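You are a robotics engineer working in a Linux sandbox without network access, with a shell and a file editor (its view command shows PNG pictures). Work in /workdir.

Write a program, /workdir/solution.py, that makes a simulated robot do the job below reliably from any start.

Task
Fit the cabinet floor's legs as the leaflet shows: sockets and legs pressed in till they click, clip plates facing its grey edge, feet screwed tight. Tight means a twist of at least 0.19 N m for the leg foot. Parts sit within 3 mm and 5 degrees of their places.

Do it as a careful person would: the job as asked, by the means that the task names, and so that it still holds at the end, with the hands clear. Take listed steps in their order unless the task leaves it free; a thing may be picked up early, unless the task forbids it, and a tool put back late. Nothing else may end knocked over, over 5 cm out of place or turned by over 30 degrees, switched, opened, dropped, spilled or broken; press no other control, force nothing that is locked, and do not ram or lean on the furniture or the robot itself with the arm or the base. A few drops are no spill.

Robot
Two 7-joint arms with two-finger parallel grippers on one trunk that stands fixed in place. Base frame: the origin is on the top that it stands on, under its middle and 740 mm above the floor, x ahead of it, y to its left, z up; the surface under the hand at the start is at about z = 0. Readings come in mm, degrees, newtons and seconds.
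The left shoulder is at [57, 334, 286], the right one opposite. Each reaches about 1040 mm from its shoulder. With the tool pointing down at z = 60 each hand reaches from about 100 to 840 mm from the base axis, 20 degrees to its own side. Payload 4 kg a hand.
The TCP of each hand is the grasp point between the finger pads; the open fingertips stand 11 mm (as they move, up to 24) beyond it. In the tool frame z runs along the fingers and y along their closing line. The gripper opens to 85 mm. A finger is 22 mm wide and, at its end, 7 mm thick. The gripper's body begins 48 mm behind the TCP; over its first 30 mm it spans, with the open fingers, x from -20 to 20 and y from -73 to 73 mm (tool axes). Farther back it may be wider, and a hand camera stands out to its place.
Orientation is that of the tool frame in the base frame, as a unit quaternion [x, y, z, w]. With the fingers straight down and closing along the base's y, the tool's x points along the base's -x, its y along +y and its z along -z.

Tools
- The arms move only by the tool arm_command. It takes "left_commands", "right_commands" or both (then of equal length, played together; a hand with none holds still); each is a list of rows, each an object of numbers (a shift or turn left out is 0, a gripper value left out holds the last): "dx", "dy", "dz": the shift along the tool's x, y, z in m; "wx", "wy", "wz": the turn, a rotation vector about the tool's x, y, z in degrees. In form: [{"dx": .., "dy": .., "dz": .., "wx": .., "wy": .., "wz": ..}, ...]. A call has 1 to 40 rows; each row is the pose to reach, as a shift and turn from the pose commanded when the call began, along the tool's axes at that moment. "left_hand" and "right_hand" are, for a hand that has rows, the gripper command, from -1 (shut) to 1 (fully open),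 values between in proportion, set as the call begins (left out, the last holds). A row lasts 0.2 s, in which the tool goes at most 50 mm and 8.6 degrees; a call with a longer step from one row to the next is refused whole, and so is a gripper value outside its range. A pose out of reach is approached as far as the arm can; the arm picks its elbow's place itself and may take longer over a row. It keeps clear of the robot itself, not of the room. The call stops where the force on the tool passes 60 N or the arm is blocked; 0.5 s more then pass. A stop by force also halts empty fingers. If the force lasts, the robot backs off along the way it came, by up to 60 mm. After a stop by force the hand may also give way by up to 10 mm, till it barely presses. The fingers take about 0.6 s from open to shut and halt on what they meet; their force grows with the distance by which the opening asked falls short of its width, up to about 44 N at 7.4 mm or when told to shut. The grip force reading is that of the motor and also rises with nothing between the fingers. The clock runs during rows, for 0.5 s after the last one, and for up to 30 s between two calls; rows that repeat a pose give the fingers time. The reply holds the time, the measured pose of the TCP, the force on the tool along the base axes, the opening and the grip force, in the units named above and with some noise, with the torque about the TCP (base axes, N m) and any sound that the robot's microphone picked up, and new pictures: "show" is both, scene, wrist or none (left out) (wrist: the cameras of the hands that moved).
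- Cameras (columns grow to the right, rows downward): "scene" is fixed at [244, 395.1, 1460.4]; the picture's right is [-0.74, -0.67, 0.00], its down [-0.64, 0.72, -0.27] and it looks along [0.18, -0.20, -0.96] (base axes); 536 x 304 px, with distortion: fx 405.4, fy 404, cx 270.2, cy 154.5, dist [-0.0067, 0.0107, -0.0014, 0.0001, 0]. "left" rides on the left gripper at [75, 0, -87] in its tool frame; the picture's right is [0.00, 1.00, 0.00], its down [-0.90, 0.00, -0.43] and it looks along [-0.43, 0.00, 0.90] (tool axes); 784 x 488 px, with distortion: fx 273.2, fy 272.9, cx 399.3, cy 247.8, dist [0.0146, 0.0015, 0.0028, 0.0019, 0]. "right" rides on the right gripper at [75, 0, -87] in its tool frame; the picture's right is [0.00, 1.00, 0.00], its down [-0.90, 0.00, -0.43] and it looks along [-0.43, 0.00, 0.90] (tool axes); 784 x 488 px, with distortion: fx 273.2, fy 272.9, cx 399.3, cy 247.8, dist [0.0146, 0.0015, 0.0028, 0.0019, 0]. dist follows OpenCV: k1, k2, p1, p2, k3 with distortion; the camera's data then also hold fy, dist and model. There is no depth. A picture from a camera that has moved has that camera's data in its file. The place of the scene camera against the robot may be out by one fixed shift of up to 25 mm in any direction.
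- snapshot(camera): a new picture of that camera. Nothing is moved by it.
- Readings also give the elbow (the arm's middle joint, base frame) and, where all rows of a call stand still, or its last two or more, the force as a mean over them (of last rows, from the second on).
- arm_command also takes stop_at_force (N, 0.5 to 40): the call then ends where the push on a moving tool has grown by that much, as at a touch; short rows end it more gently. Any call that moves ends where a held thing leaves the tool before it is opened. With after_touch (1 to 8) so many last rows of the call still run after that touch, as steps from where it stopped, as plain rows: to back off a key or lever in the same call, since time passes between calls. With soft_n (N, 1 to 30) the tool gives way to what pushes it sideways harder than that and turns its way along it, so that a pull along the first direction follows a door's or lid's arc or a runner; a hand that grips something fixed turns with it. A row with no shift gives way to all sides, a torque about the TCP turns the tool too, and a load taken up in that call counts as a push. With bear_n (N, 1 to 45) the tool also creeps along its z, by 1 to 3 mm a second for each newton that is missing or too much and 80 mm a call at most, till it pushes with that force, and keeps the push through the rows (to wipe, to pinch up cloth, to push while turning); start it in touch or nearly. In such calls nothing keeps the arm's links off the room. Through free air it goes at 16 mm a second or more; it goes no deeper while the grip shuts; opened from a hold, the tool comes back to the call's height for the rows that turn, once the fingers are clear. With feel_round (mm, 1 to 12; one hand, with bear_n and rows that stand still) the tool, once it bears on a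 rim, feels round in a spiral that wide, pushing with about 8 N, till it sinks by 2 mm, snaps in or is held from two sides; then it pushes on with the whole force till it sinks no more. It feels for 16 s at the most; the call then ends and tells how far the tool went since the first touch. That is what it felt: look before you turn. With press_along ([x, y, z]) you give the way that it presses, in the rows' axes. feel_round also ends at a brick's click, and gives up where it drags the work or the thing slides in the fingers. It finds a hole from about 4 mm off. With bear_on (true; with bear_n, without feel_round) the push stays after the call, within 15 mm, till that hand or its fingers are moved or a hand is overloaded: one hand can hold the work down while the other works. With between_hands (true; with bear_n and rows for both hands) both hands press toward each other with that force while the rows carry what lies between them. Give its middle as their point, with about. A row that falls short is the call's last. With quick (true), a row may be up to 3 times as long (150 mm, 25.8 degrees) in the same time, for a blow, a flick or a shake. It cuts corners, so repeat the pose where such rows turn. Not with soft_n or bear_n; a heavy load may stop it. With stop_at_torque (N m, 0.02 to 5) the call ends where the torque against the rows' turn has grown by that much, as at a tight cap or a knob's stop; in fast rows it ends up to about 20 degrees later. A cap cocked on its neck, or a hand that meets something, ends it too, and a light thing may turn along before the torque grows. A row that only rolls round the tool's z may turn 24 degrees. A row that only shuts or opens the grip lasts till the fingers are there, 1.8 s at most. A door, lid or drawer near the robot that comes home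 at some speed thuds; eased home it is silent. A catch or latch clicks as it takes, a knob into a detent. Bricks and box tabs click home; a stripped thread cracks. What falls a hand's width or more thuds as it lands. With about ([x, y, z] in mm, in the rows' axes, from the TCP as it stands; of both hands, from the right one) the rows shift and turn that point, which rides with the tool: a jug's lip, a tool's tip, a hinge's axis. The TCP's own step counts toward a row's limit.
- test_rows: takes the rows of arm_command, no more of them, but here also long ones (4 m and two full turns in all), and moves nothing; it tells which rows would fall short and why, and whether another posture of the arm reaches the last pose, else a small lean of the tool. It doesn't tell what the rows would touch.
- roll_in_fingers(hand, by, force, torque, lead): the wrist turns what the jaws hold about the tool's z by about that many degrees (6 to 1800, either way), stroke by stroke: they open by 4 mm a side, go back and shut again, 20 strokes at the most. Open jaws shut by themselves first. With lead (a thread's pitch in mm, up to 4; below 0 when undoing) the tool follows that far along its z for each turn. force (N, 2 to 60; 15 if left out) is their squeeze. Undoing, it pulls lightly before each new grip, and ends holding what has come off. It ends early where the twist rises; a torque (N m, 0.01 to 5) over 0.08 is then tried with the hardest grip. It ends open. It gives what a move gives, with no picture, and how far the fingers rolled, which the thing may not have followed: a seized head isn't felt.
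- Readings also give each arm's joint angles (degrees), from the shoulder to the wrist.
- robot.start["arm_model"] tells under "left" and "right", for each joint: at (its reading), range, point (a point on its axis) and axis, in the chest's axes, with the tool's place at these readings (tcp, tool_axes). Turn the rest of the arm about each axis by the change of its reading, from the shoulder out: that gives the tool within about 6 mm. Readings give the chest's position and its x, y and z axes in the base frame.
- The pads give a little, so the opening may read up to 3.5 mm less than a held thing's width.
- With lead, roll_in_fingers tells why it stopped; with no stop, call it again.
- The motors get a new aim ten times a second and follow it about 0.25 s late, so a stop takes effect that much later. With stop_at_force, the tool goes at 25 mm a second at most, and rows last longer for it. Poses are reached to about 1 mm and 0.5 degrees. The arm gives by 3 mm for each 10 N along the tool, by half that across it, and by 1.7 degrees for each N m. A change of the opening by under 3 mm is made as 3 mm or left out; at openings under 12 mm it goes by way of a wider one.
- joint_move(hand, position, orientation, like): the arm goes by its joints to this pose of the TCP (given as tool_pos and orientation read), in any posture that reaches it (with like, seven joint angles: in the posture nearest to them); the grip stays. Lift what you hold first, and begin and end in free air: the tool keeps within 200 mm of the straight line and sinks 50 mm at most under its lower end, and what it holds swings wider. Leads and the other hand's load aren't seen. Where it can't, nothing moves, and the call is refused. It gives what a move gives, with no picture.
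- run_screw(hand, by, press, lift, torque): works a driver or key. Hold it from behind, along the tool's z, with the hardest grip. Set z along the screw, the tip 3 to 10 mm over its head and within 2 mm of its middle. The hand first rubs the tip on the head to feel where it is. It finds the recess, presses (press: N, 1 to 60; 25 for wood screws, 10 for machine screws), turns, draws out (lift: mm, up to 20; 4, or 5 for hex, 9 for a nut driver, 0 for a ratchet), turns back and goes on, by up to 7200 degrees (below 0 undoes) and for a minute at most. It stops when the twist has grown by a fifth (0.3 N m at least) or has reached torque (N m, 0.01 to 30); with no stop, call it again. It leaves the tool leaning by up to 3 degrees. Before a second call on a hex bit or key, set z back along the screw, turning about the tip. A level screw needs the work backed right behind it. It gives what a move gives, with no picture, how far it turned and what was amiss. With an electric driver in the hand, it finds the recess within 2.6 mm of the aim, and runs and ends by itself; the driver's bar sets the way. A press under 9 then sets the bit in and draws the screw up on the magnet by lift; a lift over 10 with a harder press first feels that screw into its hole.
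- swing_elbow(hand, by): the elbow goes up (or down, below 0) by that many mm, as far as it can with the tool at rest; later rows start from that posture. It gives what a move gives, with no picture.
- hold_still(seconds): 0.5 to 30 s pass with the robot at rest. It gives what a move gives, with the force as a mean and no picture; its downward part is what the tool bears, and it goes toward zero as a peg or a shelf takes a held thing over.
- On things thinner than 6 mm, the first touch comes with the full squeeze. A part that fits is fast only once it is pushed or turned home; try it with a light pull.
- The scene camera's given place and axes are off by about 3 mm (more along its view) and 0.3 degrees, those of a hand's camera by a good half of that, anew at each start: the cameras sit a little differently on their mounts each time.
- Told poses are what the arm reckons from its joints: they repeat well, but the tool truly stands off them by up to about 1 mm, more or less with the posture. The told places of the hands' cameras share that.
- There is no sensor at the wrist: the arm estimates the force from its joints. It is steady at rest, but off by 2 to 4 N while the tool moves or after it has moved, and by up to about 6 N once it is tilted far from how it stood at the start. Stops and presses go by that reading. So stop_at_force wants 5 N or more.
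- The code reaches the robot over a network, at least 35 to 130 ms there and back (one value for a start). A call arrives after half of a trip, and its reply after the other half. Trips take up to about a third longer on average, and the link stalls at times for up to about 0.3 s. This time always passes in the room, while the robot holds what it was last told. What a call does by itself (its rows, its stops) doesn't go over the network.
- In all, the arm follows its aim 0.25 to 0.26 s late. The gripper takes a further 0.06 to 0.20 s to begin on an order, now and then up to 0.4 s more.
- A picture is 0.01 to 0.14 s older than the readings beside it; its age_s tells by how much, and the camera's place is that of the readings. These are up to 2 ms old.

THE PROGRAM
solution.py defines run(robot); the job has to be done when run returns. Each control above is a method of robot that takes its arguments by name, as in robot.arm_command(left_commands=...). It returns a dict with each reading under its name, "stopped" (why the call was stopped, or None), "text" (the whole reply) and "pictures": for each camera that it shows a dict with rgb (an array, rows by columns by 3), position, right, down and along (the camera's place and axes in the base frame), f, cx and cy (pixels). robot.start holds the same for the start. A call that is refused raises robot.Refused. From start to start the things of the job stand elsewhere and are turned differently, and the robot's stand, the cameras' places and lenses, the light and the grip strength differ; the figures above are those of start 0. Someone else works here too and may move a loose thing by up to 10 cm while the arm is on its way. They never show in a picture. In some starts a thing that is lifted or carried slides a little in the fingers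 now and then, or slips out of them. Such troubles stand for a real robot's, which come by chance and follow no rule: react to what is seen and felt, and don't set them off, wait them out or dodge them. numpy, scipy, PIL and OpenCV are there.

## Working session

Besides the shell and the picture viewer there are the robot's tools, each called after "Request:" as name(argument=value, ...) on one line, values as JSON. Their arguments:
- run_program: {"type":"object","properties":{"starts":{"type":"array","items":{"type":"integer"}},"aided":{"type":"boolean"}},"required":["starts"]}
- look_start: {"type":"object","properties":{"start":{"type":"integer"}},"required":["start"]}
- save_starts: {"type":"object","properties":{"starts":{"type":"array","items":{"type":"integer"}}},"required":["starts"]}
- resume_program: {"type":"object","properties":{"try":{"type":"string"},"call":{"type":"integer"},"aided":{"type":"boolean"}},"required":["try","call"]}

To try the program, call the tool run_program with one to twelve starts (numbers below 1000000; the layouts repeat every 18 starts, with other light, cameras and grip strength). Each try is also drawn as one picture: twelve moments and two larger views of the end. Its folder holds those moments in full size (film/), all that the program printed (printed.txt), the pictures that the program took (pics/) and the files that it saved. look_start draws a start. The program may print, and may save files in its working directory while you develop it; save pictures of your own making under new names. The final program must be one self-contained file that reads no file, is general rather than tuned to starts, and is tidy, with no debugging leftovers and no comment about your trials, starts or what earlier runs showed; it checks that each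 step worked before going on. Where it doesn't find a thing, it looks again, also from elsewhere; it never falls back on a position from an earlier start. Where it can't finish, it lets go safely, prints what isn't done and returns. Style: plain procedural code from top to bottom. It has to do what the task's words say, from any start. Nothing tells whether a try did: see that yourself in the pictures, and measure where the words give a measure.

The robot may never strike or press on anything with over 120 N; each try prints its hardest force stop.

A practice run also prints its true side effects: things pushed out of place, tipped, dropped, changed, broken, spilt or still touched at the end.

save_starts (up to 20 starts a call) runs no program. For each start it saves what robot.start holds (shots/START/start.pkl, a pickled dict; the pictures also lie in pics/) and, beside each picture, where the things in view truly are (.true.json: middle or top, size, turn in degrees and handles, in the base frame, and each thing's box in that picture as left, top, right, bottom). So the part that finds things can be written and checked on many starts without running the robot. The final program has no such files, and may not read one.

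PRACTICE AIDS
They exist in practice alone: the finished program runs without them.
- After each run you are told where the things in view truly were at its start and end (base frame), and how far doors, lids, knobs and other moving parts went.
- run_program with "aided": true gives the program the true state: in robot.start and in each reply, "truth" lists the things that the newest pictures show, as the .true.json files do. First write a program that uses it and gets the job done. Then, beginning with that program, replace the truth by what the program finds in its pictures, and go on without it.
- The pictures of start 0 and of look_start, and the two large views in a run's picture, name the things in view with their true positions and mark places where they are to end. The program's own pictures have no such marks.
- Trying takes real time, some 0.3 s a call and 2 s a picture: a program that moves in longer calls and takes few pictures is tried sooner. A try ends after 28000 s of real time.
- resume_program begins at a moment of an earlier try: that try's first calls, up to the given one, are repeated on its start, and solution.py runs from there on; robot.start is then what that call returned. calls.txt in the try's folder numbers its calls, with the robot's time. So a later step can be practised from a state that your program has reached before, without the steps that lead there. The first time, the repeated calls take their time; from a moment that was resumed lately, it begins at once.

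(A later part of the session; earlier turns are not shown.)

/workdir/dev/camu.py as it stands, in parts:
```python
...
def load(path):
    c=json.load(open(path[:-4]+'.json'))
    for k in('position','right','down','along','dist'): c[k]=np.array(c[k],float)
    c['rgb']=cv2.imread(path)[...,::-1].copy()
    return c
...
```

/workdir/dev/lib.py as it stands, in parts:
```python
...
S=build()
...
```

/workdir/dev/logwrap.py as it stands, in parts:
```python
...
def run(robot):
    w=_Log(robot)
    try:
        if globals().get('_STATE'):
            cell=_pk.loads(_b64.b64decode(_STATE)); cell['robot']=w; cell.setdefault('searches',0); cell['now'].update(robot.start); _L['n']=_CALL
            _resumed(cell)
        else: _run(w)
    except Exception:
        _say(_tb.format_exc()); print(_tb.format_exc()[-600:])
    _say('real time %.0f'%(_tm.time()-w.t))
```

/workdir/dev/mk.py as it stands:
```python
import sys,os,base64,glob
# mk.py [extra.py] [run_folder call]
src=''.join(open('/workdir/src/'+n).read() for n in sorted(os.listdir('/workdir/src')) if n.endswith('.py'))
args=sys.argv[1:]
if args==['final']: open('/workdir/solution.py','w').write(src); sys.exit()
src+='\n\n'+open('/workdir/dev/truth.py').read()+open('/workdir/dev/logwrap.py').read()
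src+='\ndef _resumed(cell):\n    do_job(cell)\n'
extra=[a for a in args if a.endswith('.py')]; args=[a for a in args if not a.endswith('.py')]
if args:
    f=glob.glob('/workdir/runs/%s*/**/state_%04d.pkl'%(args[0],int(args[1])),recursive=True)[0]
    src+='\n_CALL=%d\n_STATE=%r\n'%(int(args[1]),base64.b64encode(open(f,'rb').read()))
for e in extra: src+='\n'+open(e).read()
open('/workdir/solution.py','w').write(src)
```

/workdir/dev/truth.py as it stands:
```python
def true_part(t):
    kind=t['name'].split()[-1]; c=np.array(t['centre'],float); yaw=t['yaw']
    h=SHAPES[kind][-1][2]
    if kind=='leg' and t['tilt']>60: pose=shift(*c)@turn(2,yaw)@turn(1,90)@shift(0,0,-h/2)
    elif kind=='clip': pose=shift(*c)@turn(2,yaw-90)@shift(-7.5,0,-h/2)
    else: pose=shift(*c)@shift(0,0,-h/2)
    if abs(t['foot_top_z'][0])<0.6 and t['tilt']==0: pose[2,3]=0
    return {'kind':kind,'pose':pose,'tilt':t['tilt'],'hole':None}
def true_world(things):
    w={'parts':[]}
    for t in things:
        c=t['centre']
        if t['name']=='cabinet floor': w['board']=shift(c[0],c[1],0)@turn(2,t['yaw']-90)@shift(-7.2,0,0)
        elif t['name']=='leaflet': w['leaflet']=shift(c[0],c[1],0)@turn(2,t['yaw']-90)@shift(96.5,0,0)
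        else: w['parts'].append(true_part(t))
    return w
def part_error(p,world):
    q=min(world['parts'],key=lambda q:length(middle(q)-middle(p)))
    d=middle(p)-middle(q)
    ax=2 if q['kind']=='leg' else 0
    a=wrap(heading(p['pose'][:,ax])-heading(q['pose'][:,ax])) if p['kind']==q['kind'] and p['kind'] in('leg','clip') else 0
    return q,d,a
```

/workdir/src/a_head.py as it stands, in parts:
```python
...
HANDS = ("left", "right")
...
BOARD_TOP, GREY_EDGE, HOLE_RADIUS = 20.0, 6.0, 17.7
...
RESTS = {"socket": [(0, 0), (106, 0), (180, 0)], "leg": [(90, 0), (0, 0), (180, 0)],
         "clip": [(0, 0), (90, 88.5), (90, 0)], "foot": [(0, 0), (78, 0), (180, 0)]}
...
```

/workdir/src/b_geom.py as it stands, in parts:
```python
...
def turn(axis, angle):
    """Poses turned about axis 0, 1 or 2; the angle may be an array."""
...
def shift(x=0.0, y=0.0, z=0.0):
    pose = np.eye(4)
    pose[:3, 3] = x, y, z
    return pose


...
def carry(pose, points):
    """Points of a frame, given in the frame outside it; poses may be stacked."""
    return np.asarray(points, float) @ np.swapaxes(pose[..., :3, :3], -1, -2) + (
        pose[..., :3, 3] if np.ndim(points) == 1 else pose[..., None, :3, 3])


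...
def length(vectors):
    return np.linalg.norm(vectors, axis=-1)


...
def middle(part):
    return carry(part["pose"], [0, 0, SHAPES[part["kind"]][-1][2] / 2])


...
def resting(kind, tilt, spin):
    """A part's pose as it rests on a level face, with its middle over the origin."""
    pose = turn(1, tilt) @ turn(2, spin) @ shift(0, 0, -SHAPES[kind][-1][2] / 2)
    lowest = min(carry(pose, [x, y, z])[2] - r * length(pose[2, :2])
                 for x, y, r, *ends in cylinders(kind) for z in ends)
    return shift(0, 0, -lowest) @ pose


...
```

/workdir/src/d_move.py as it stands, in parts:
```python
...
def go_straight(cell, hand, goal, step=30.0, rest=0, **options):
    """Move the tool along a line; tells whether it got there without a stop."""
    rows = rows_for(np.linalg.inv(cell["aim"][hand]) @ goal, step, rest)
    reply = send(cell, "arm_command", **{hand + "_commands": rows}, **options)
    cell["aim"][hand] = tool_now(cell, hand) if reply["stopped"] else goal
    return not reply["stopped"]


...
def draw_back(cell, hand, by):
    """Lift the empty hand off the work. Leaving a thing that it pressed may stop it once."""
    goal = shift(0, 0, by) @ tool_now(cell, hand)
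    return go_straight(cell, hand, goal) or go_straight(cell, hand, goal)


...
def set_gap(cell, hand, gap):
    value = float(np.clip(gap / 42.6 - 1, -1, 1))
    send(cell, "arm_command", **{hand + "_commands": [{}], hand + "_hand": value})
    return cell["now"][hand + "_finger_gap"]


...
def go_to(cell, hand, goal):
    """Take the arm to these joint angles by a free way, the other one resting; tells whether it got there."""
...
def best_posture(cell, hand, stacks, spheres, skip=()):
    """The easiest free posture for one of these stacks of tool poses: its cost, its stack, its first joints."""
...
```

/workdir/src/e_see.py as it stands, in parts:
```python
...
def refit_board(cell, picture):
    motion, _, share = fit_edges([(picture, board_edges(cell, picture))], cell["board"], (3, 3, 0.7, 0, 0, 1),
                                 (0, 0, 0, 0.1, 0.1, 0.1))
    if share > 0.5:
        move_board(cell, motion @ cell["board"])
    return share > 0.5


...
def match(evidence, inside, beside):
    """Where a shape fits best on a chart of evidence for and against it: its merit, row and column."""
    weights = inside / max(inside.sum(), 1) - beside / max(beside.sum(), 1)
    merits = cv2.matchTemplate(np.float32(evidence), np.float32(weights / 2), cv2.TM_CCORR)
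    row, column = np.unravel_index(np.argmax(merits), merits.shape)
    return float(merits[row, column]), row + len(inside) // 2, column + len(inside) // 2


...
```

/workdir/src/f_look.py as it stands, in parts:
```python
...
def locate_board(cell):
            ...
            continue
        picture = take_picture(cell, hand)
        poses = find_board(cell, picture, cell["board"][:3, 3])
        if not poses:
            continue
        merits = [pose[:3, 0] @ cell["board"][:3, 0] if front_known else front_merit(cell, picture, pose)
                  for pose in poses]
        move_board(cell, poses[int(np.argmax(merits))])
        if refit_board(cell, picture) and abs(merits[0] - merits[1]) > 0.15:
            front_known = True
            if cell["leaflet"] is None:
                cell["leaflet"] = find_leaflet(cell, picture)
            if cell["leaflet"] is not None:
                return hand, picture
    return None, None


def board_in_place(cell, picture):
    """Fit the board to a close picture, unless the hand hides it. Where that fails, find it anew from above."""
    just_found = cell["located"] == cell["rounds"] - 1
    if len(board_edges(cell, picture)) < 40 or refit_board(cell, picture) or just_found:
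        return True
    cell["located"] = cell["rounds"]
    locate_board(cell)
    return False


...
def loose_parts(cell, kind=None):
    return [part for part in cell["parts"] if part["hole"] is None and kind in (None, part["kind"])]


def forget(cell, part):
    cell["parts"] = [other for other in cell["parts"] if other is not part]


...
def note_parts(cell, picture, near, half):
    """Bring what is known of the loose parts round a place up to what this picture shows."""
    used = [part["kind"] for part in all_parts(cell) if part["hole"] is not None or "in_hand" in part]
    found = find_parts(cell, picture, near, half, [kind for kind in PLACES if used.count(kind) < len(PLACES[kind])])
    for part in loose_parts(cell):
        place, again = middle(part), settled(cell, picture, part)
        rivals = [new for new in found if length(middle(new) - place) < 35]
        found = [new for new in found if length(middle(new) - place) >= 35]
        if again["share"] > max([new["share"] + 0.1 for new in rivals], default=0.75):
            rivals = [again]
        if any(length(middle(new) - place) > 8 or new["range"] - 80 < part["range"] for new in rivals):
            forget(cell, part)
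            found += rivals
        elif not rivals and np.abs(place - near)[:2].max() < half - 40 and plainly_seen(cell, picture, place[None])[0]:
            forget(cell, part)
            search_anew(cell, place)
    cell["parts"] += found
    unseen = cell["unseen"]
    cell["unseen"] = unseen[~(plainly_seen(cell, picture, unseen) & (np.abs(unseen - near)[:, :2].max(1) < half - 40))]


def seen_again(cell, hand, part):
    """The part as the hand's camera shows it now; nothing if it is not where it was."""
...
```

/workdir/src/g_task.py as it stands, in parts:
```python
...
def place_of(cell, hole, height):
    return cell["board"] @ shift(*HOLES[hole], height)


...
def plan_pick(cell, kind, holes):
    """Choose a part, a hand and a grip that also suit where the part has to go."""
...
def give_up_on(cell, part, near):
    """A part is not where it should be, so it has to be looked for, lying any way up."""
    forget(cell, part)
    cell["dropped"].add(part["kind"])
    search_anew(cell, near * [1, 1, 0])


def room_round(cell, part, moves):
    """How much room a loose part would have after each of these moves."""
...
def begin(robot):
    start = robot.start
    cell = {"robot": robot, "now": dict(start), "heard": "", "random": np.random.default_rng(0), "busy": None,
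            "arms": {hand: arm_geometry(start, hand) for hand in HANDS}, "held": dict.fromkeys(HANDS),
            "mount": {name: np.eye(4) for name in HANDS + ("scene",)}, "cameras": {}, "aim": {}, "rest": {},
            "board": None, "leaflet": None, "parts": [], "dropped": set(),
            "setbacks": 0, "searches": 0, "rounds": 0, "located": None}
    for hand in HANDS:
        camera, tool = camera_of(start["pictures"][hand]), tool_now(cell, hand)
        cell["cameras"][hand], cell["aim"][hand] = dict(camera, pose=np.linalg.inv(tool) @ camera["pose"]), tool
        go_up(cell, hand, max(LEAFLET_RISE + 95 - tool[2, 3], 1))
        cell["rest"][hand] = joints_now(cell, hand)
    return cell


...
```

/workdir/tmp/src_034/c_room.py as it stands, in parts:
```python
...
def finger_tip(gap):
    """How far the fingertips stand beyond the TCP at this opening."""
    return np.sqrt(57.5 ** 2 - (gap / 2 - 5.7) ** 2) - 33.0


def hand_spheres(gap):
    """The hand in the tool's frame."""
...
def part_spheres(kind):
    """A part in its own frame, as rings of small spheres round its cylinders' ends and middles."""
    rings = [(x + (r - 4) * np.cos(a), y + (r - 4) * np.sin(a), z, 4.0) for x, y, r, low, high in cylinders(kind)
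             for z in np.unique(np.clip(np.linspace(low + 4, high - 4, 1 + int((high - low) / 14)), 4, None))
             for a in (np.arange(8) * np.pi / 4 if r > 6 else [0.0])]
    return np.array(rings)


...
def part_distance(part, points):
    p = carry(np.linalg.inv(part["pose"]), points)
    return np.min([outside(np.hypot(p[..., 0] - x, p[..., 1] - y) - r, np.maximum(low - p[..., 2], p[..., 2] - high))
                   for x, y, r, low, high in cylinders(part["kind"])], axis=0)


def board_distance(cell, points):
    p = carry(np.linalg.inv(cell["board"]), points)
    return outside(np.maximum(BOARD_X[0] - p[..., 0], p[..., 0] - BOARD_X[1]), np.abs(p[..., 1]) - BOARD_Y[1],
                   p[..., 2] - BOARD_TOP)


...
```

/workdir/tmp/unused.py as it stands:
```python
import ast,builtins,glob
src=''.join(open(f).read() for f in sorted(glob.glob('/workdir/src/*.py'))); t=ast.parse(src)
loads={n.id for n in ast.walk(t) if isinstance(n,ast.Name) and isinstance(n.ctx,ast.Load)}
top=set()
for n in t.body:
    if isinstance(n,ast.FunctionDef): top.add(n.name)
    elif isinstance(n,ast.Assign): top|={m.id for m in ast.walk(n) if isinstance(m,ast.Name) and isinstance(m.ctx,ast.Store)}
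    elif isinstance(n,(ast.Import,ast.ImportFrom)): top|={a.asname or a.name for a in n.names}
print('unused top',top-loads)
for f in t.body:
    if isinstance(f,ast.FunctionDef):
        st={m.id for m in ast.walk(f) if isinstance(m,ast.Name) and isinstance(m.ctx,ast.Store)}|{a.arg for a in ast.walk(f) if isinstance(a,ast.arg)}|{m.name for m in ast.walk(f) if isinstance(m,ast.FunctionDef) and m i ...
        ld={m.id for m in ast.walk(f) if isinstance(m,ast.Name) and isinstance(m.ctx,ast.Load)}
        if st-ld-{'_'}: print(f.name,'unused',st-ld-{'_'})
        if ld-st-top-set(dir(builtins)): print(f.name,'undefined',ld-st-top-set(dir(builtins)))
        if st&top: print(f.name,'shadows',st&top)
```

```bash
cd /workdir && ls -d runs/035*; grep -n "^## \|NO WAY\|thud\|top False\|insert False" runs/035_start75/log.txt | grep -v "> .* OK" | sed -n '14,$p' | cut -c1-130 | sed 's/^\([0-9]*:[0-9]* t[0-9]* joint\).*/\1 thud/'
```

```text
runs/035_start68
runs/035_start69
runs/035_start70
runs/035_start71
runs/035_start72
runs/035_start75
runs/035_start76
runs/035_start77
runs/035_start78
runs/035_start79
242:## pick_up right leg[354.8, -102.0, 16.0] tilt90>4 m1.53 lean 45 width 32
257:## put_down right leg [0, 1, 2, 3]
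259:## -> put_down FAILED
270:## pick_up right leg[415.8, -181.0, 16.0] tilt90>9 m1.42 lean 45 width 32
283:## put_down right leg [0, 1, 2, 3]
301:## press_home leg hole 1
314:## pick_up left leg[299.5, -300.6, 16.0] tilt90>144 m1.60 lean 60 width 32
332:## put_down left leg [0, 2, 3]
336:181 t355 joint thud
337:## -> put_down FAILED
348:## pick_up right leg[299.3, -467.5, 16.0] tilt90>-65 m1.24 lean 45 width 32
357:## -> pick_up FAILED
358:## pick_up left leg[296.1, -465.1, 16.0] tilt90>110 m1.60 lean 45 width 32
375:## put_down left leg [0, 2, 3]
394:## press_home leg hole 3
410:## pick_up left leg[488.5, 56.0, 16.0] tilt90>-68 m1.47 lean 60 width 32
417:## -> pick_up FAILED
418:## pick_up left leg[486.1, 58.9, 16.0] tilt90>112 m1.56 lean 45 width 32
435:## put_down left leg [0, 2]
454:## press_home leg hole 0
470:## NO PLAN leg [2] ['leg[335.4, -53.6, 16.0] tilt90>-1 m1.36']
471:## shove leg[335.4, -53.6, 16.0] tilt90>-1 m1.36
478:## -> shove FAILED
488:## NO PLAN leg [2] ['leg[255.0, -52.1, 16.0] tilt90>5 m1.39']
497:## shove leg[252.1, -52.2, 16.0] tilt90>5 m1.30
503:## -> shove FAILED
515:## pick_up left leg[401.4, 22.4, 62.2] tilt180>0 m1.22 lean 135 width 32
529:## -> pick_up FAILED
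530:## NO PLAN leg [2] ['leg[263.7, -57.8, 16.0] tilt90>-0 m1.52']
541:## shove leg[263.2, -57.5, 16.0] tilt90>-2 m1.63
547:## -> shove FAILED
548:## pick_up left leg[402.6, 25.1, 62.2] tilt180>0 m1.18 lean 135 width 32
559:## -> pick_up FAILED
560:## NO PLAN leg [2] ['leg[350.1, -46.4, 16.0] tilt90>8 m1.49']
561:## shove leg[350.1, -46.4, 16.0] tilt90>8 m1.49
574:## -> shove FAILED
584:## NO PLAN leg [2] ['leg[266.1, -53.3, 16.0] tilt90>4 m1.54']
594:## shove leg[265.3, -53.4, 16.0] tilt90>5 m1.48
600:## -> shove FAILED
601:## pick_up right leg[440.3, 60.1, 16.0] tilt90>-128 m1.08 lean 90 width 32
608:## -> pick_up FAILED
616:## NO PLAN leg [2] ['leg[311.0, -54.9, 16.0] tilt90>1 m1.52']
625:## shove leg[311.1, -54.6, 16.0] tilt90>0 m1.54
632:## -> shove FAILED
633:## pick_up left leg[408.5, 28.0, 62.2] m1.13 lean 45 width 32
645:## -> pick_up FAILED
660:## pick_up left leg[408.4, 27.0, 42.2] tilt180>0 m1.17 lean 135 width 32
672:## -> pick_up FAILED
673:## NO PLAN leg [2] ['leg[230.0, -56.7, 16.0] tilt90>4 m1.36']
685:## shove leg[229.2, -56.2, 16.0] tilt90>3 m1.48
694:## -> shove FAILED
695:## pick_up left leg[409.0, 26.3, 62.2] tilt180>0 m1.12 lean 135 width 32
702:## -> pick_up FAILED
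715:## pick_up left leg[285.6, -73.2, 16.0] tilt90>-165 m1.48 lean 45 width 32
726:## -> pick_up FAILED
727:## pick_up left leg[288.0, 18.3, 62.2] m1.22 lean 30 width 32
736:## -> pick_up FAILED
737:## pick_up left leg[417.2, 24.9, 42.2] tilt180>0 m1.33 lean 150 width 32
743:## -> pick_up FAILED
744:## pick_up left leg[289.2, -72.6, 16.0] tilt90>11 m1.47 lean 110 width 32
763:## put_down left leg [2]
778:## -> put_down FAILED
785:## shove leg[313.4, 148.6, 36.0] tilt90>60 m1.60
791:## -> shove FAILED
792:## pick_up left leg[286.1, 17.7, 62.2] m1.15 lean 30 width 32
810:## -> pick_up FAILED
```

View /workdir/runs/035_start75/film.png

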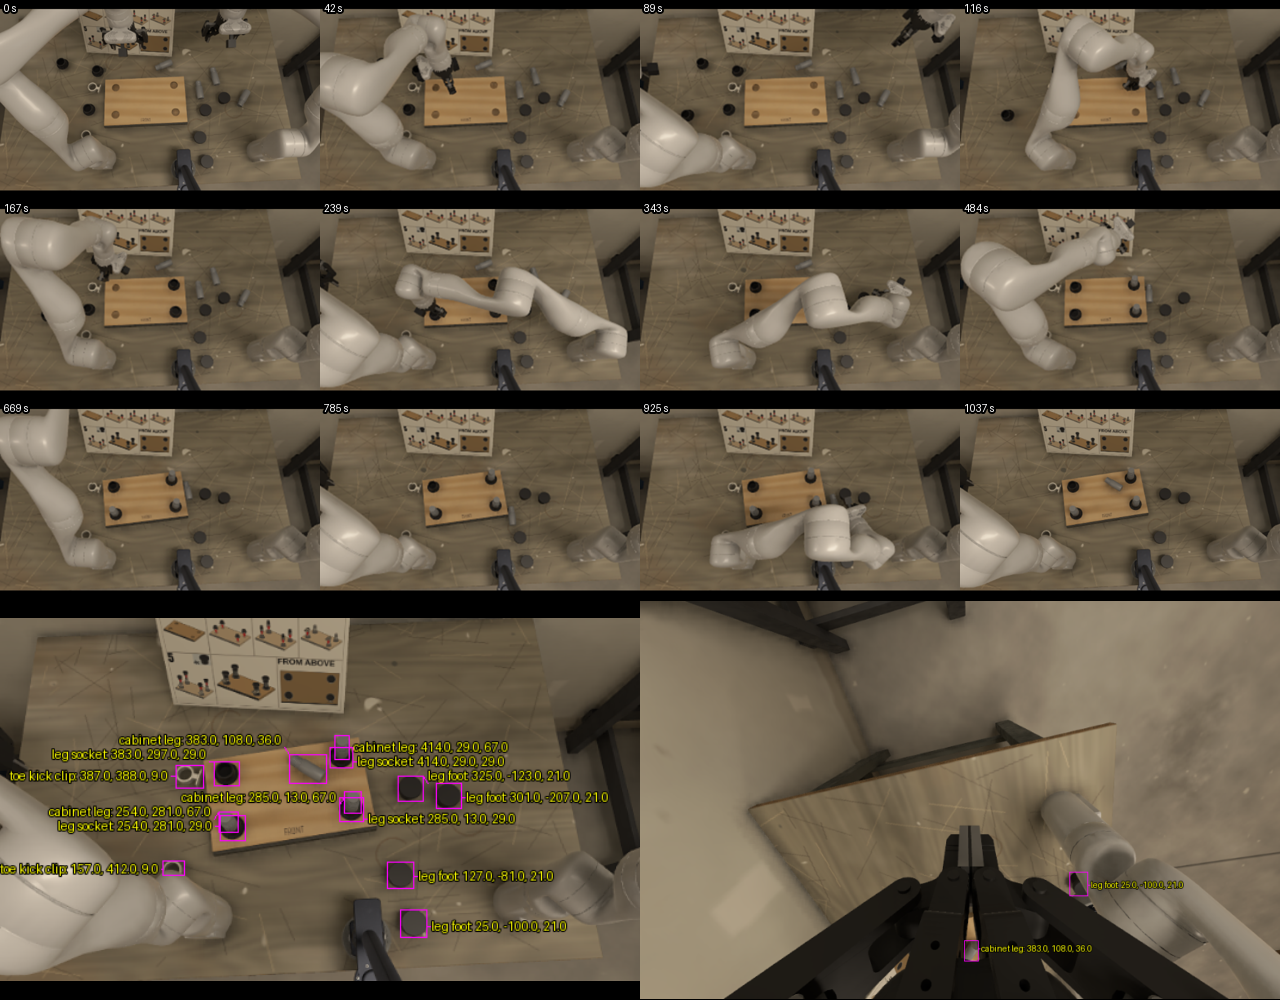

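```bash
cd /workdir && sed -n '470,560p' runs/035_start75/log.txt | grep -v " joint \|blemish" | cut -c1-190 | sed 's/ Tz.* q \[[^]]*\]//'
```

```text
## NO PLAN leg [2] ['leg[335.4, -53.6, 16.0] tilt90>-1 m1.36']
## shove leg[335.4, -53.6, 16.0] tilt90>-1 m1.36
257 t532 arm_c r right_ha=-1.0 n=1 to=[0, 0, 0, 0, 0, 0] -> [249.3, 284.3, 181.6] F [-1.1, 1.2, -1.3]  
260 t540 arm_c r stop_at_=10 n=15 to=[21.0, 20.9, 63.6, -0.0, -0.0, 0.0] -> [404.2, -59.0, 30.3] F [-2.5, 0.2, -2.2]  
261 t544 arm_c r stop_at_=12 n=19 to=[-81.8, -18.1, 32.9, -0.0, 0.0, 0.0] -> [314.3, -58.5, 30.9] F [-2.1, 0.4, -0.1]  
262 t546 arm_c r n=3 to=[-20.9, -21.2, -63.7, 0.1, 0.3, -0.2] -> [314.6, -58.3, 101.6] F [-1.0, -0.1, -1.7]  
## -> shove FAILED
265 snap right
   # board [313.4, 148.7] -179.91 share 0.73 True
   #   seen foot[300.7, -207.3, 20.3] m1.91
   #   seen foot[126.5, -81.6, 20.3] m1.59
   #   seen leg[255.0, -52.1, 16.0] tilt90>5 m1.39
   #   seen foot[24.5, -100.6, 20.3] m1.60
   #   seen foot[246.4, -116.3, 20.3] m1.42
## NO PLAN leg [2] ['leg[255.0, -52.1, 16.0] tilt90>5 m1.39']
267 snap right
   #   seen foot[126.7, -81.9, 20.3] m1.54
   #   seen leg[252.1, -52.2, 16.0] tilt90>5 m1.30
   #   seen foot[246.1, -117.7, 20.3] m1.41
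   #   seen foot[300.4, -209.1, 20.3] m1.09
   #   seen foot[24.8, -101.0, 20.3] m1.49
   # again leg[252.1, -52.2, 16.0] tilt90>5 m1.30 share 0.56
## shove leg[252.1, -52.2, 16.0] tilt90>5 m1.30
268 t567 arm_c r right_ha=-1.0 n=1 to=[0, 0, 0, 0, 0, 0] -> [293.9, -42.8, 232.5] F [-1.2, 0.3, -0.4]  
270 t573 arm_c r stop_at_=10 n=14 to=[0.0, -0.2, 69.9, 0.0, 0.0, -0.0] -> [176.6, -31.6, 28.7] F [0.4, 0.8, -0.2]  
271 t576 arm_c r stop_at_=12 n=22 to=[108.0, -0.0, 0.0, -0.0, -0.0, 0.0] -> [205.5, -40.1, 29.0] F [-2.2, -0.1, -2.1]  ['stopped in row 9 (
272 t577 arm_c r n=3 to=[-0.4, 0.2, -70.0, -0.0, -0.0, 0.0] -> [205.1, -40.0, 99.6] F [-1.2, 1.0, -0.1]  
## -> shove FAILED
274 snap right
   # board [313.4, 148.7] -179.91 share 0.42 False
   #   seen foot[300.1, -208.4, 20.3] m1.66
   #   seen foot[124.5, -82.5, 20.3] m1.32
   #   seen foot[22.9, -101.3, 20.3] m1.38
   #   seen leg[262.7, -58.2, 16.0] tilt90>-3 m1.38
   #   seen foot[245.2, -118.9, 20.3] m1.52
   #   seen leg[401.4, 22.4, 62.2] tilt180>0 m1.22
## pick_up left leg[401.4, 22.4, 62.2] tilt180>0 m1.22 lean 135 width 32
282 t611 arm_c l left_han=0.13 n=1 to=[0, 0, 0, 0, 0, 0] -> [440.0, 45.4, 150.7] F [0.4, 0.7, -0.4]  
283 snap left
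   #   seen leg[263.7, -57.8, 16.0] tilt90>-0 m1.52
   #   seen foot[248.5, -116.6, 20.3] m1.64
   #   seen foot[301.9, -206.7, 20.3] m1.46
   # again None
## -> pick_up FAILED
## NO PLAN leg [2] ['leg[263.7, -57.8, 16.0] tilt90>-0 m1.52']
287 snap left
   #   seen leg[402.6, 25.1, 62.2] tilt180>0 m1.18
   #   seen foot[248.5, -116.5, 20.3] m1.57
   #   seen foot[127.6, -81.1, 20.3] m1.54
   #   seen leg[263.2, -57.5, 16.0] tilt90>-2 m1.63
   #   seen foot[25.9, -100.3, 20.3] m1.33
   # again leg[263.2, -57.5, 16.0] tilt90>-2 m1.63 share 0.74
## shove leg[263.2, -57.5, 16.0] tilt90>-2 m1.63
288 t628 arm_c l left_han=-1.0 n=1 to=[0, 0, 0, 0, 0, 0] -> [306.7, -54.4, 232.2] F [1.4, -0.7, -1.5]  
290 t635 arm_c l stop_at_=10 n=15 to=[21.0, 21.0, 63.4, -0.0, 0.0, 0.0] -> [190.2, -66.1, 30.2] F [0.0, -0.5, -1.6]  
291 t640 arm_c l stop_at_=12 n=22 to=[100.7, -31.5, -22.8, 0.0, 0.0, 0.0] -> [298.4, -66.7, 31.2] F [-2.6, 0.6, 1.6]  
292 t641 arm_c l n=3 to=[-20.9, -20.8, -64.2, -0.2, 0.4, 0.0] -> [298.3, -66.1, 101.7] F [-1.0, -0.6, -2.5]  
## -> shove FAILED
## pick_up left leg[402.6, 25.1, 62.2] tilt180>0 m1.18 lean 135 width 32
297 t657 arm_c l left_han=0.13 n=1 to=[0, 0, 0, 0, 0, 0] -> [441.4, 48.0, 151.0] F [-0.4, -0.4, 0.1]  
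298 snap left
   #   seen foot[324.9, -123.0, 20.3] m1.60
   #   seen leg[350.1, -46.4, 16.0] tilt90>8 m1.49
   #   seen foot[302.1, -206.5, 20.3] m1.38
   # again None
## -> pick_up FAILED
## NO PLAN leg [2] ['leg[350.1, -46.4, 16.0] tilt90>8 m1.49']
```

```bash
cd /workdir && cat > dev/ed.py <<'E'
def edit(path,pairs):
    path='/workdir/src/'+path; s=open(path).read()
    for a,b in pairs:
        assert s.count(a)==1,(path,a,s.count(a))
        s=s.replace(a,b)
    open(path,'w').write(s)
def replace_def(path,name,new):
    import re
    path='/workdir/src/'+path; s=open(path).read(); i=s.index('def %s('%name); m=re.search(r'\n\n\n(def |# ---)',s[i:])
    open(path,'w').write(s[:i]+new.rstrip('\n')+(s[i+m.start():] if m else '\n'))
E
python3 - <<'E'
exec(open('/workdir/dev/ed.py').read())
replace_def('g_task.py','shove','''def strokes(part, move, level):
    """The stacks in which the shut fingertips come down behind a part to that level, and push it by this move."""
    spheres, way = hand_spheres(0), move / length(move)
    tools = np.concatenate([turn(2, bearing) @ turn(1, 180 + tilt) @ turn(2, np.arange(0, 360, 45))
                            for tilt in (0, 25, 50) for bearing in range(0, 360 if tilt else 30, 30)])
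    tools[:, :3, 3] = middle(part) * [1, 1, 0] - carry(tools, [0, 0, finger_tip(0)])
    tools[:, 2, 3] += level - (carry(tools, spheres[:, :3])[..., 2] - spheres[:, 3]).min(1)
    starts = np.stack([shift(*-back * way) @ tools for back in range(0, 90, 6)], axis=1)
    rooms = (part_distance(part, carry(starts, spheres[:, :3])) - spheres[:, 3]).min(-1)
    starts = starts[np.arange(len(tools)), np.argmax(rooms > 6, axis=1)][(rooms[:, 0] < -3) & (rooms[:, -1] > 6)]
    ahead = [shift(*share * (move + 9 * way)) @ starts for share in np.linspace(0, 1, 5)]
    return np.stack([shift(0, 0, 70) @ starts] + ahead, axis=1)


def shove(cell, part):
    """Push a part that cannot be taken to where it has more room or is nearer.

    The fingertips go just over the table, or else just over the board, which gets a part off the board's edge.
    """
    place, moves = middle(part), carry(turn(2, np.arange(0, 360, 15)), [[55, 0, 0], [30, 0, 0]]).reshape(-1, 3)
    rooms = np.minimum(room_round(cell, part, moves[:, None] * np.linspace(0, 1, 5)[:, None]), 60)
    merits = rooms[:, -1] - length(place + moves - cell["board"][:3, 3]) ** 2 / 2500
    merits += cell["random"].uniform(0, 2 * cell["setbacks"], len(moves))
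    open_way = rooms.min(1) > min(rooms[0, 0] - 1, 10)
    for move in moves[open_way][np.argsort(-merits[open_way])][:16]:
        for level in (5, BOARD_TOP + 4):
            plans = [best_posture(cell, hand, strokes(part, move, level), hand_spheres(0), [part]) + (hand,)
                     for hand in HANDS]
            cost, stack, joints, hand = min(plans, key=lambda plan: plan[0])
            if cost < np.inf:
                set_gap(cell, hand, 0)
                if go_to(cell, hand, joints):
                    if go_straight(cell, hand, stack[1], 5.0, stop_at_force=10):
                        go_straight(cell, hand, stack[-1], 4.0, stop_at_force=8)
                    draw_back(cell, hand, 70)
                give_up_on(cell, part, place)
                return
''')
edit('f_look.py',[('''    just_found = cell["located"] == cell["rounds"] - 1
''','''    just_found = cell["located"] >= cell["rounds"] - 1
'''),
('''        refit_board(cell, picture)
        note_parts(cell, picture, picture["pose"][:3, 3], 560)
''','''        board_in_place(cell, picture)
        note_parts(cell, picture, picture["pose"][:3, 3], 560)
'''),
('''    cell["parts"] += found
''','''    cell["parts"] += found
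    fitted = [part for part in cell["parts"] if part["hole"] is not None]
    for part in loose_parts(cell):
        if any(part_distance(other, middle(part)) < 6 for other in fitted):
            forget(cell, part)
''')])
edit('g_task.py',[('"located": None}','"located": -np.inf}')])
E
cat dev/lib.py; ls runs/035_start75/state_02[45]*; grep -h -A1 "snap" runs/03[345]*/log.txt | grep "# board" | awk '$7<0.5' | wc -l;  grep -h -A1 "snap" runs/03[345]*/log.txt | grep "# board" | wc -l; grep -A1 "snap" runs/03[345]*/log.txt | grep "# board" | awk '$8<=0.5' | cut -c1-100
```

```text
import pickle, json, glob, sys, os, time
def build():
    src=''.join(open('/workdir/src/'+n).read() for n in sorted(os.listdir('/workdir/src')) if n.endswith('.py'))
    open('/workdir/tmp/sol_build.py','w').write(src)
    sys.path.insert(0,'/workdir/tmp'); sys.dont_write_bytecode=True
    import sol_build
    return sol_build
S=build()
globals().update({k:v for k,v in vars(S).items() if not k.startswith('__')})
exec(open('/workdir/dev/truth.py').read())
STARTS=[0,1,3,4,5,6,7,8,9,10,12,13,14,15,16,17]
def shot_cell(s,with_truth=True):
    st=pickle.load(open(f'/workdir/shots/{s}/start.pkl','rb'))
    things={}
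    for c in('scene','left','right'):
        for t in json.load(open(f'/workdir/shots/{s}/pics/000_{c}.true.json'))['things']: things[(t['name'],tuple(t['centre']))]=t
    cell={'robot':None,'now':dict(st),'heard':'','arms':{h:arm_geometry(st,h) for h in HANDS},'held':{h:None for h in HANDS},'parts':[],'board':None,'leaflet':None,'dropped':set(),
          'mount':{c:np.eye(4) for c in ('scene','left','right')},'random':np.random.default_rng(0),'busy':None,'setbacks':0,'searches':0}
    cell['rest']={h:joints_now(cell,h) for h in HANDS}
    truth=true_world(things.values())
    if with_truth: cell.update(truth)
    return cell,st,truth
runs/035_start75/state_0244.pkl
runs/035_start75/state_0256.pkl
16
708
runs/033_start52/log.txt-   # board [313.0, 150.2] 179.92 share 0.00 False
runs/033_start52/log.txt-   # board [313.1, 150.4] 179.67 share 0.00 False
runs/033_start55/log.txt-   # board [264.6, 150.2] 179.83 share 0.00 False
runs/033_start55/log.txt-   # board [264.6, 150.2] 179.83 share 0.00 False
runs/034_start60/log.txt-   # board [314.8, 0.1] -179.98 share 0.00 False
runs/034_start61/log.txt-   # board [315.6, 99.6] 179.60 share 0.00 False
runs/034_start73/log.txt-   # board [263.3, 150.0] -179.93 share 0.00 False
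runs/035_start70/log.txt-   # board [313.9, 150.3] -179.91 share 0.00 False
runs/035_start71/log.txt-   # board [315.0, 198.8] -179.95 share 0.00 False
runs/035_start75/log.txt-   # board [313.4, 148.7] -179.91 share 0.42 False
runs/035_start75/log.txt-   # board [313.4, 148.7] -179.91 share 0.38 False
runs/035_start75/log.txt-   # board [313.4, 148.7] -179.91 share 0.34 False
runs/035_start75/log.txt-   # board [313.4, 148.7] -179.91 share 0.34 False
runs/035_start75/log.txt-   # board [313.4, 148.7] -179.91 share 0.34 False
runs/035_start78/log.txt-   # board [313.6, 0.9] -179.79 share 0.00 False
runs/035_start79/log.txt-   # board [313.3, 100.5] 179.84 share 0.00 False
```

```bash
cd /workdir && cat dev/x_leg.py; cat > tmp/r21.py <<'E'
exec(open('/workdir/dev/lib.py').read())
cell=pickle.load(open('/workdir/runs/035_start75/state_0256.pkl','rb'))
part=S.loose_parts(cell,'leg')[0]; print(middle(part))
S.set_gap=lambda *a:0; S.go_to=lambda *a:True; S.draw_back=lambda *a:True; S.give_up_on=lambda *a:0
def gs(cell,hand,goal,*a,**k): print(hand,np.round(carry(goal,[0,0,finger_tip(0)])),np.round(goal[:3,2],2),np.round(goal[:3,1],2)); return True
S.go_straight=gs
for sb in (0,3,10):
    cell['setbacks']=sb; t=time.time(); S.shove(cell,part); print('time',round(time.time()-t,1))
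E
python3 tmp/r21.py; python3 dev/mk.py dev/x_leg.py 035_start75 256; grep -n "^25[4-8] " runs/035_start75/calls.txt
```

```text
def _resumed(cell):
    print(fit_all(cell,'leg'))
[335.35875549 -53.57409753  16.        ]
right [317. -22.  28.] [-0.37  0.21 -0.91] [ 0.2  -0.93 -0.3 ]
right [349. -78.  28.] [-0.37  0.21 -0.91] [ 0.2  -0.93 -0.3 ]
time 2.4
right [314. -17.  26.] [-0.21  0.37 -0.91] [-0.45  0.78  0.42]
right [346. -73.  26.] [-0.21  0.37 -0.91] [-0.45  0.78  0.42]
time 2.4
right [314. -17.  26.] [-0.21  0.37 -0.91] [-0.45  0.78  0.42]
right [346. -73.  26.] [-0.21  0.37 -0.91] [-0.45  0.78  0.42]
time 2.4
254:254 520.9 s arm_command
255:255 522.1 s arm_command
256:256 523.3 s arm_command
257:257 532.4 s arm_command
258:258 535.3 s joint_move
```

Request:
resume_program(try="035_start75", call=256)

```text
start 75: the program ran to its end; ended at 550 s after 8 calls; force stops 0; side effects: none; picture: runs/036_start75/film.png
truly, at the start (base frame, mm): toe kick clip middle [387.0, 388.0, 9.0], turned -17.0 degrees; toe kick clip middle [157.0, 412.0, 9.0], turned -71.0 degrees; leg socket middle [281.0, 407.0, 18.0], turned -25.0 degrees; cabinet leg middle [301.0, -300.0, 16.0], turned 146.0 degrees; leg foot middle [25.0, -100.0, 21.0], turned -155.0 degrees; leg socket middle [261.0, 592.0, 18.0], turned 34.0 degrees; cabinet leg middle [485.0, 58.0, 16.0], turned 112.0 degrees; leg foot middle [248.0, -117.0, 21.0], turned -161.0 degrees; leg socket middle [516.0, 544.0, 18.0], turned 15.0 degrees; cabinet leg middle [350.0, -102.0, 16.0], turned 4.0 degrees; leg foot middle [127.0, -81.0, 21.0], turned 160.0 degrees; leg socket middle [469.0, 373.0, 18.0], turned -7.0 degrees; cabinet leg middle [415.0, -181.0, 16.0], turned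 8.0 degrees; leg foot middle [301.0, -207.0, 21.0], turned 55.0 degrees; leaflet middle [652.0, 214.0, 133.0], turned -96.0 degrees; cabinet floor middle [307.0, 150.0, 10.0], turned -90.0 degrees
truly, at the end (base frame, mm): toe kick clip middle [387.0, 388.0, 9.0], turned -17.0 degrees; toe kick clip middle [157.0, 412.0, 9.0], turned -71.0 degrees; leg socket middle [249.0, 285.0, 29.0], turned -24.0 degrees; cabinet leg middle [379.0, 15.0, 67.0], turned 111.0 degrees; leg foot middle [25.0, -100.0, 21.0], turned -155.0 degrees; leg socket middle [379.0, 285.0, 29.0], turned 109.0 degrees; cabinet leg middle [249.0, 285.0, 67.0], turned -44.0 degrees; leg foot middle [248.0, -117.0, 21.0], turned -161.0 degrees; leg socket middle [379.0, 15.0, 29.0], turned -45.0 degrees; cabinet leg middle [356.0, -95.0, 16.0], turned 89.0 degrees; leg foot middle [127.0, -81.0, 21.0], turned 160.0 degrees; leg socket middle [249.0, 15.0, 29.0], turned -82.0 degrees; cabinet leg middle [249.0, 15.0, 67.0], turned -5.0 degrees; leg foot middle [301.0, -207.0, 21.0], turned 55.0 degrees; cabinet floor middle [307.0, 150.0, 10.0], turned -90.0 degrees
_all
    done = take_next(cell, kind, holes)
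  File "solution.py", line 1282, in take_next
    find_missing(cell)
    ~~~~~~~~~~~~^^^^^^
  File "solution.py", line 1704, in g
    t=_tm.process_time(); r=f(*a,**k)
                            ~^^^^^^^^
  File "solution.py", line 1053, in find_missing
    board_in_place(cell, picture)
    ~~~~~~~~~~~~~~^^^^^^^^^^^^^^^
  File "solution.py", line 959, in board_in_place
    just_found = cell["located"] >= cell["rounds"] - 1
                 ^^^^^^^^^^^^^^^^^^^^^^^^^^^^^^^^^^^^^
TypeError: '>=' not supported between instances of 'NoneType' and 'int'
```

```bash
cd /workdir && sed -i "s/cell.setdefault('searches',0); cell\['now'\]/cell.setdefault('searches',0); cell['located']=cell['located'] or -9; cell['now']/" dev/logwrap.py && python3 dev/mk.py dev/x_leg.py 035_start75 256
```

```text
(no output)
```

Request:
resume_program(try="035_start75", call=256)

```text
start 75: the program ran to its end; ended at 602 s after 35 calls; force stops 0; side effects: none; picture: runs/037_start75/film.png
truly, at the start (base frame, mm): toe kick clip middle [387.0, 388.0, 9.0], turned -17.0 degrees; toe kick clip middle [157.0, 412.0, 9.0], turned -71.0 degrees; leg socket middle [281.0, 407.0, 18.0], turned -25.0 degrees; cabinet leg middle [301.0, -300.0, 16.0], turned 146.0 degrees; leg foot middle [25.0, -100.0, 21.0], turned -155.0 degrees; leg socket middle [261.0, 592.0, 18.0], turned 34.0 degrees; cabinet leg middle [485.0, 58.0, 16.0], turned 112.0 degrees; leg foot middle [248.0, -117.0, 21.0], turned -161.0 degrees; leg socket middle [516.0, 544.0, 18.0], turned 15.0 degrees; cabinet leg middle [350.0, -102.0, 16.0], turned 4.0 degrees; leg foot middle [127.0, -81.0, 21.0], turned 160.0 degrees; leg socket middle [469.0, 373.0, 18.0], turned -7.0 degrees; cabinet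 leg middle [415.0, -181.0, 16.0], turned 8.0 degrees; leg foot middle [301.0, -207.0, 21.0], turned 55.0 degrees; leaflet middle [652.0, 214.0, 133.0], turned -96.0 degrees; cabinet floor middle [307.0, 150.0, 10.0], turned -90.0 degrees
truly, at the end (base frame, mm): toe kick clip middle [387.0, 388.0, 9.0], turned -17.0 degrees; toe kick clip middle [157.0, 412.0, 9.0], turned -71.0 degrees; leg socket middle [249.0, 285.0, 29.0], turned -24.0 degrees; cabinet leg middle [379.0, 15.0, 67.0], turned 111.0 degrees; leg foot middle [25.0, -100.0, 21.0], turned -155.0 degrees; leg socket middle [379.0, 285.0, 29.0], turned 109.0 degrees; cabinet leg middle [249.0, 285.0, 67.0], turned -44.0 degrees; leg foot middle [248.0, -117.0, 21.0], turned -161.0 degrees; leg socket middle [379.0, 15.0, 29.0], turned -45.0 degrees; cabinet leg middle [379.0, 285.0, 67.0], turned -146.0 degrees; leg foot middle [127.0, -81.0, 21.0], turned 160.0 degrees; leg socket middle [249.0, 15.0, 29.0], turned -82.0 degrees; cabinet leg middle [249.0, 15.0, 67.0], turned -5.0 degrees; leg foot middle [301.0, -207.0, 21.0], turned 55.0 degrees; cabinet floor middle [307.0, 150.0, 10.0], turned -90.0 degrees; leaflet middle [652.0, 214.0, 133.0], turned -96.0 degrees
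[]
```

```bash
cd /workdir && cat > tmp/j12.py <<'E'
exec(open('/workdir/dev/replay.py').read())
from multiprocessing import Pool
import copy
def states():
    out=[]
    for d in sorted(glob.glob('/workdir/runs/03[45]*')):
        if d.endswith(('75','65')): continue
        L=open(d+'/log.txt').read().split('\n'); n=0
        for i,l in enumerate(L):
            m=re.match(r'(\d+) ',l)
            if m: n=int(m[1])
            m=re.match(r'## put_down (\w+) (\w+) (\[.*\])',l)
            if m and os.path.exists(d+'/state_%04d.pkl'%n): out.append((d+'/state_%04d.pkl'%n,m[1],m[2],eval(m[3])))
    return out
def job(a):
    seed,(f,hand,kind,holes)=a; rng=np.random.default_rng(seed); cell=pickle.load(open(f,'rb')); cell['located']=-9
    held=cell['held'][hand]; cell['held'][hand]=None; t0=time.time()
    a0=middle(held)*[1,1,0]; a1=S.place_of(cell,holes[0],0)[:3,3]
    for _ in range(500):
        rest=RESTS[kind][rng.choice(3,p=[0.8,0.1,0.1] if kind=='leg' else [0.35,0.45,0.2])]
        p=a0+rng.uniform()*(a1-a0)+np.r_[rng.normal(0,60,2),0]; yaw=rng.uniform(0,360)
        on=S.board_distance(cell,p+[0,0,10])<0
        part={'kind':kind,'pose':shift(p[0],p[1],20*on)@turn(2,yaw)@S.resting(kind,*rest),'hole':None,'range':np.inf}
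        if on and S.board_distance(cell,p+[0,0,10])>-9 : continue
        def room():
            pts=carry(part['pose'],S.part_spheres(kind)[:,:3]); c=dict(cell,parts=cell['parts']+[part])
            r=S.room_round(c,part,np.zeros((1,3)))[0]
            return r
        if room()<4: continue
        if rng.uniform()<0.7:
            ang=np.radians(yaw+90 if kind=='leg' else rng.uniform(0,360)); step=shift(3*np.cos(ang),3*np.sin(ang))
            for k in range(60):
                old=part['pose']; part['pose']=step@old
                if room()<4 or (on and S.board_distance(cell,middle(part)*[1,1,0]+[0,0,10])>-9): part['pose']=old; break
        break
    others=[q for q in S.loose_parts(cell,kind)]
    for q in others: S.forget(cell,q)
    cell['parts'].append(part); first=middle(part); r0=room(); moved=[]
    S.set_gap=lambda *a:0; S.go_to=lambda *a:True; S.draw_back=lambda *a:True; S.give_up_on=lambda *a:0
    goals=[]
    S.go_straight=lambda cell,hand,goal,*a,**k:(goals.append(goal),True)[1]
    ok=False
    for k in range(5):
        plan=S.plan_pick(cell,kind,holes[:1])
        if plan is not None: ok=True; break
        cell['setbacks']+=1; goals.clear(); S.shove(cell,part)
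        if goals:
            d=(goals[1]-goals[0])[:3,3]; d=d-9*d/length(d); part['pose']=shift(*d)@part['pose']; moved.append(np.round(d[:2]).tolist())
        else: moved.append(None)
    own=carry(np.linalg.inv(cell['board']),first)
    return ok,seed,os.path.basename(os.path.dirname(f)),f[-8:-4],kind,rest,np.round(first).tolist(),'board',np.round(own[:2]).tolist(),'room %.0f'%r0,moved,'t%.0f'%(time.time()-t0)
if __name__=='__main__':
    st=states(); rng=np.random.default_rng(0); a,b=int(sys.argv[1]),int(sys.argv[2])
    jobs=[(s,st[np.random.default_rng(s).integers(len(st))]) for s in range(a,b)]
    n=0
    for r in Pool(2).imap_unordered(job,jobs):
        n+=1
        if r[-2]: print(r,flush=True)
    print('total',n)
E
OMP_NUM_THREADS=1 timeout 560 python3 tmp/j12.py 0 160
```

```text
(True, 14, '034_start60', '0077', 'socket', (106, 0), [169.0, 10.0, 25.0], 'board', [145.0, -10.0], 'room 6', [[-48.0, 27.0], [-14.0, 53.0]], 't3')
(True, 4, '035_start71', '0353', 'foot', (78, 0), [281.0, 121.0, 44.0], 'board', [34.0, 78.0], 'room 14', [[0.0, 55.0]], 't14')
(True, 38, '034_start62', '0099', 'socket', (106, 0), [248.0, 411.0, 25.0], 'board', [65.0, -211.0], 'room 5', [[0.0, 55.0]], 't1')
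(True, 40, '035_start68', '0119', 'socket', (106, 0), [180.0, 374.0, 25.0], 'board', [132.0, -226.0], 'room 22', [[39.0, 39.0]], 't1')
(True, 29, '035_start78', '0340', 'clip', (90, 88.5), [216.0, -80.0, 41.0], 'board', [99.0, 81.0], 'room 5', [[0.0, 55.0]], 't12')
(True, 43, '034_start73', '0069', 'socket', (106, 0), [126.0, 447.0, 25.0], 'board', [139.0, -297.0], 'room 61', [[48.0, -28.0], [30.0, 0.0]], 't2')
(True, 42, '034_start58', '0407', 'foot', (78, 0), [245.0, 6.0, 44.0], 'board', [71.0, 90.0], 'room 5', [[48.0, 27.0]], 't29')
(True, 67, '035_start72', '0290', 'clip', (90, 88.5), [460.0, -93.0, 21.0], 'board', [-129.0, 90.0], 'room 5', [[39.0, -39.0]], 't6')
(False, 63, '034_start67', '0045', 'socket', (106, 0), [136.0, 348.0, 25.0], 'board', [177.0, -148.0], 'room 5', [[14.0, -53.0], [-8.0, -29.0], [-29.0, -8.0], [29.0, 8.0], [-29.0, -8.0]], 't25')
(True, 80, '035_start78', '0140', 'socket', (106, 0), [125.0, 273.0, 25.0], 'board', [187.0, -273.0], 'room 15', [[53.0, 14.0]], 't8')
(True, 81, '034_start58', '0118', 'socket', (106, 0), [106.0, 391.0, 25.0], 'board', [206.0, -293.0], 'room 5', [[53.0, -14.0]], 't8')
(True, 87, '035_start69', '0172', 'leg', (90, 0), [164.0, 171.0, 16.0], 'board', [149.0, -70.0], 'room 5', [[-55.0, 0.0]], 't3')
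(True, 89, '035_start77', '0113', 'socket', (106, 0), [282.0, 103.0, 45.0], 'board', [32.0, -4.0], 'room 87', [[55.0, 0.0]], 't2')
(True, 85, '035_start71', '0216', 'leg', (90, 0), [215.0, -260.0, 16.0], 'board', [101.0, 459.0], 'room 4', [[28.0, 48.0]], 't13')
(True, 102, '034_start66', '0305', 'foot', (78, 0), [159.0, 151.0, 44.0], 'board', [105.0, -101.0], 'room 5', [[0.0, -55.0]], 't6')
(True, 96, '035_start76', '0244', 'leg', (90, 0), [232.0, 3.0, 36.0], 'board', [82.0, 97.0], 'room 5', [[28.0, 48.0]], 't21')
(True, 107, '034_start59', '0108', 'socket', (106, 0), [122.0, 377.0, 25.0], 'board', [192.0, -277.0], 'room 4', [[48.0, -28.0]], 't6')
(True, 115, '035_start69', '0282', 'clip', (90, 88.5), [274.0, 306.0, 21.0], 'board', [39.0, -207.0], 'room 5', [[0.0, 55.0]], 't4')
(True, 131, '034_start67', '0116', 'socket', (106, 0), [161.0, 357.0, 25.0], 'board', [152.0, -157.0], 'room 12', [[-14.0, -53.0]], 't0')
(True, 142, '034_start57', '0138', 'leg', (90, 0), [327.0, -8.0, 36.0], 'board', [-14.0, 158.0], 'room 18', [[-14.0, 53.0]], 't2')
(True, 145, '034_start73', '0225', 'leg', (90, 0), [142.0, -50.0, 16.0], 'board', [123.0, 199.0], 'room 4', [[-21.0, -21.0]], 't3')
total 160
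```

```bash
cd /workdir && awk 'length>120' src/*.py; python3 tmp/unused.py; wc -l src/*.py; python3 dev/mk.py final && wc -l solution.py && python3 -m py_compile solution.py && ls runs | tail -5
```

```text
unused top {'run'}
   57 src/a_head.py
  128 src/b_geom.py
  117 src/c_room.py
  211 src/d_move.py
  368 src/e_see.py
  174 src/f_look.py
  576 src/g_task.py
 1631 total
1631 solution.py
035_start77
035_start78
035_start79
036_start75
037_start75
```

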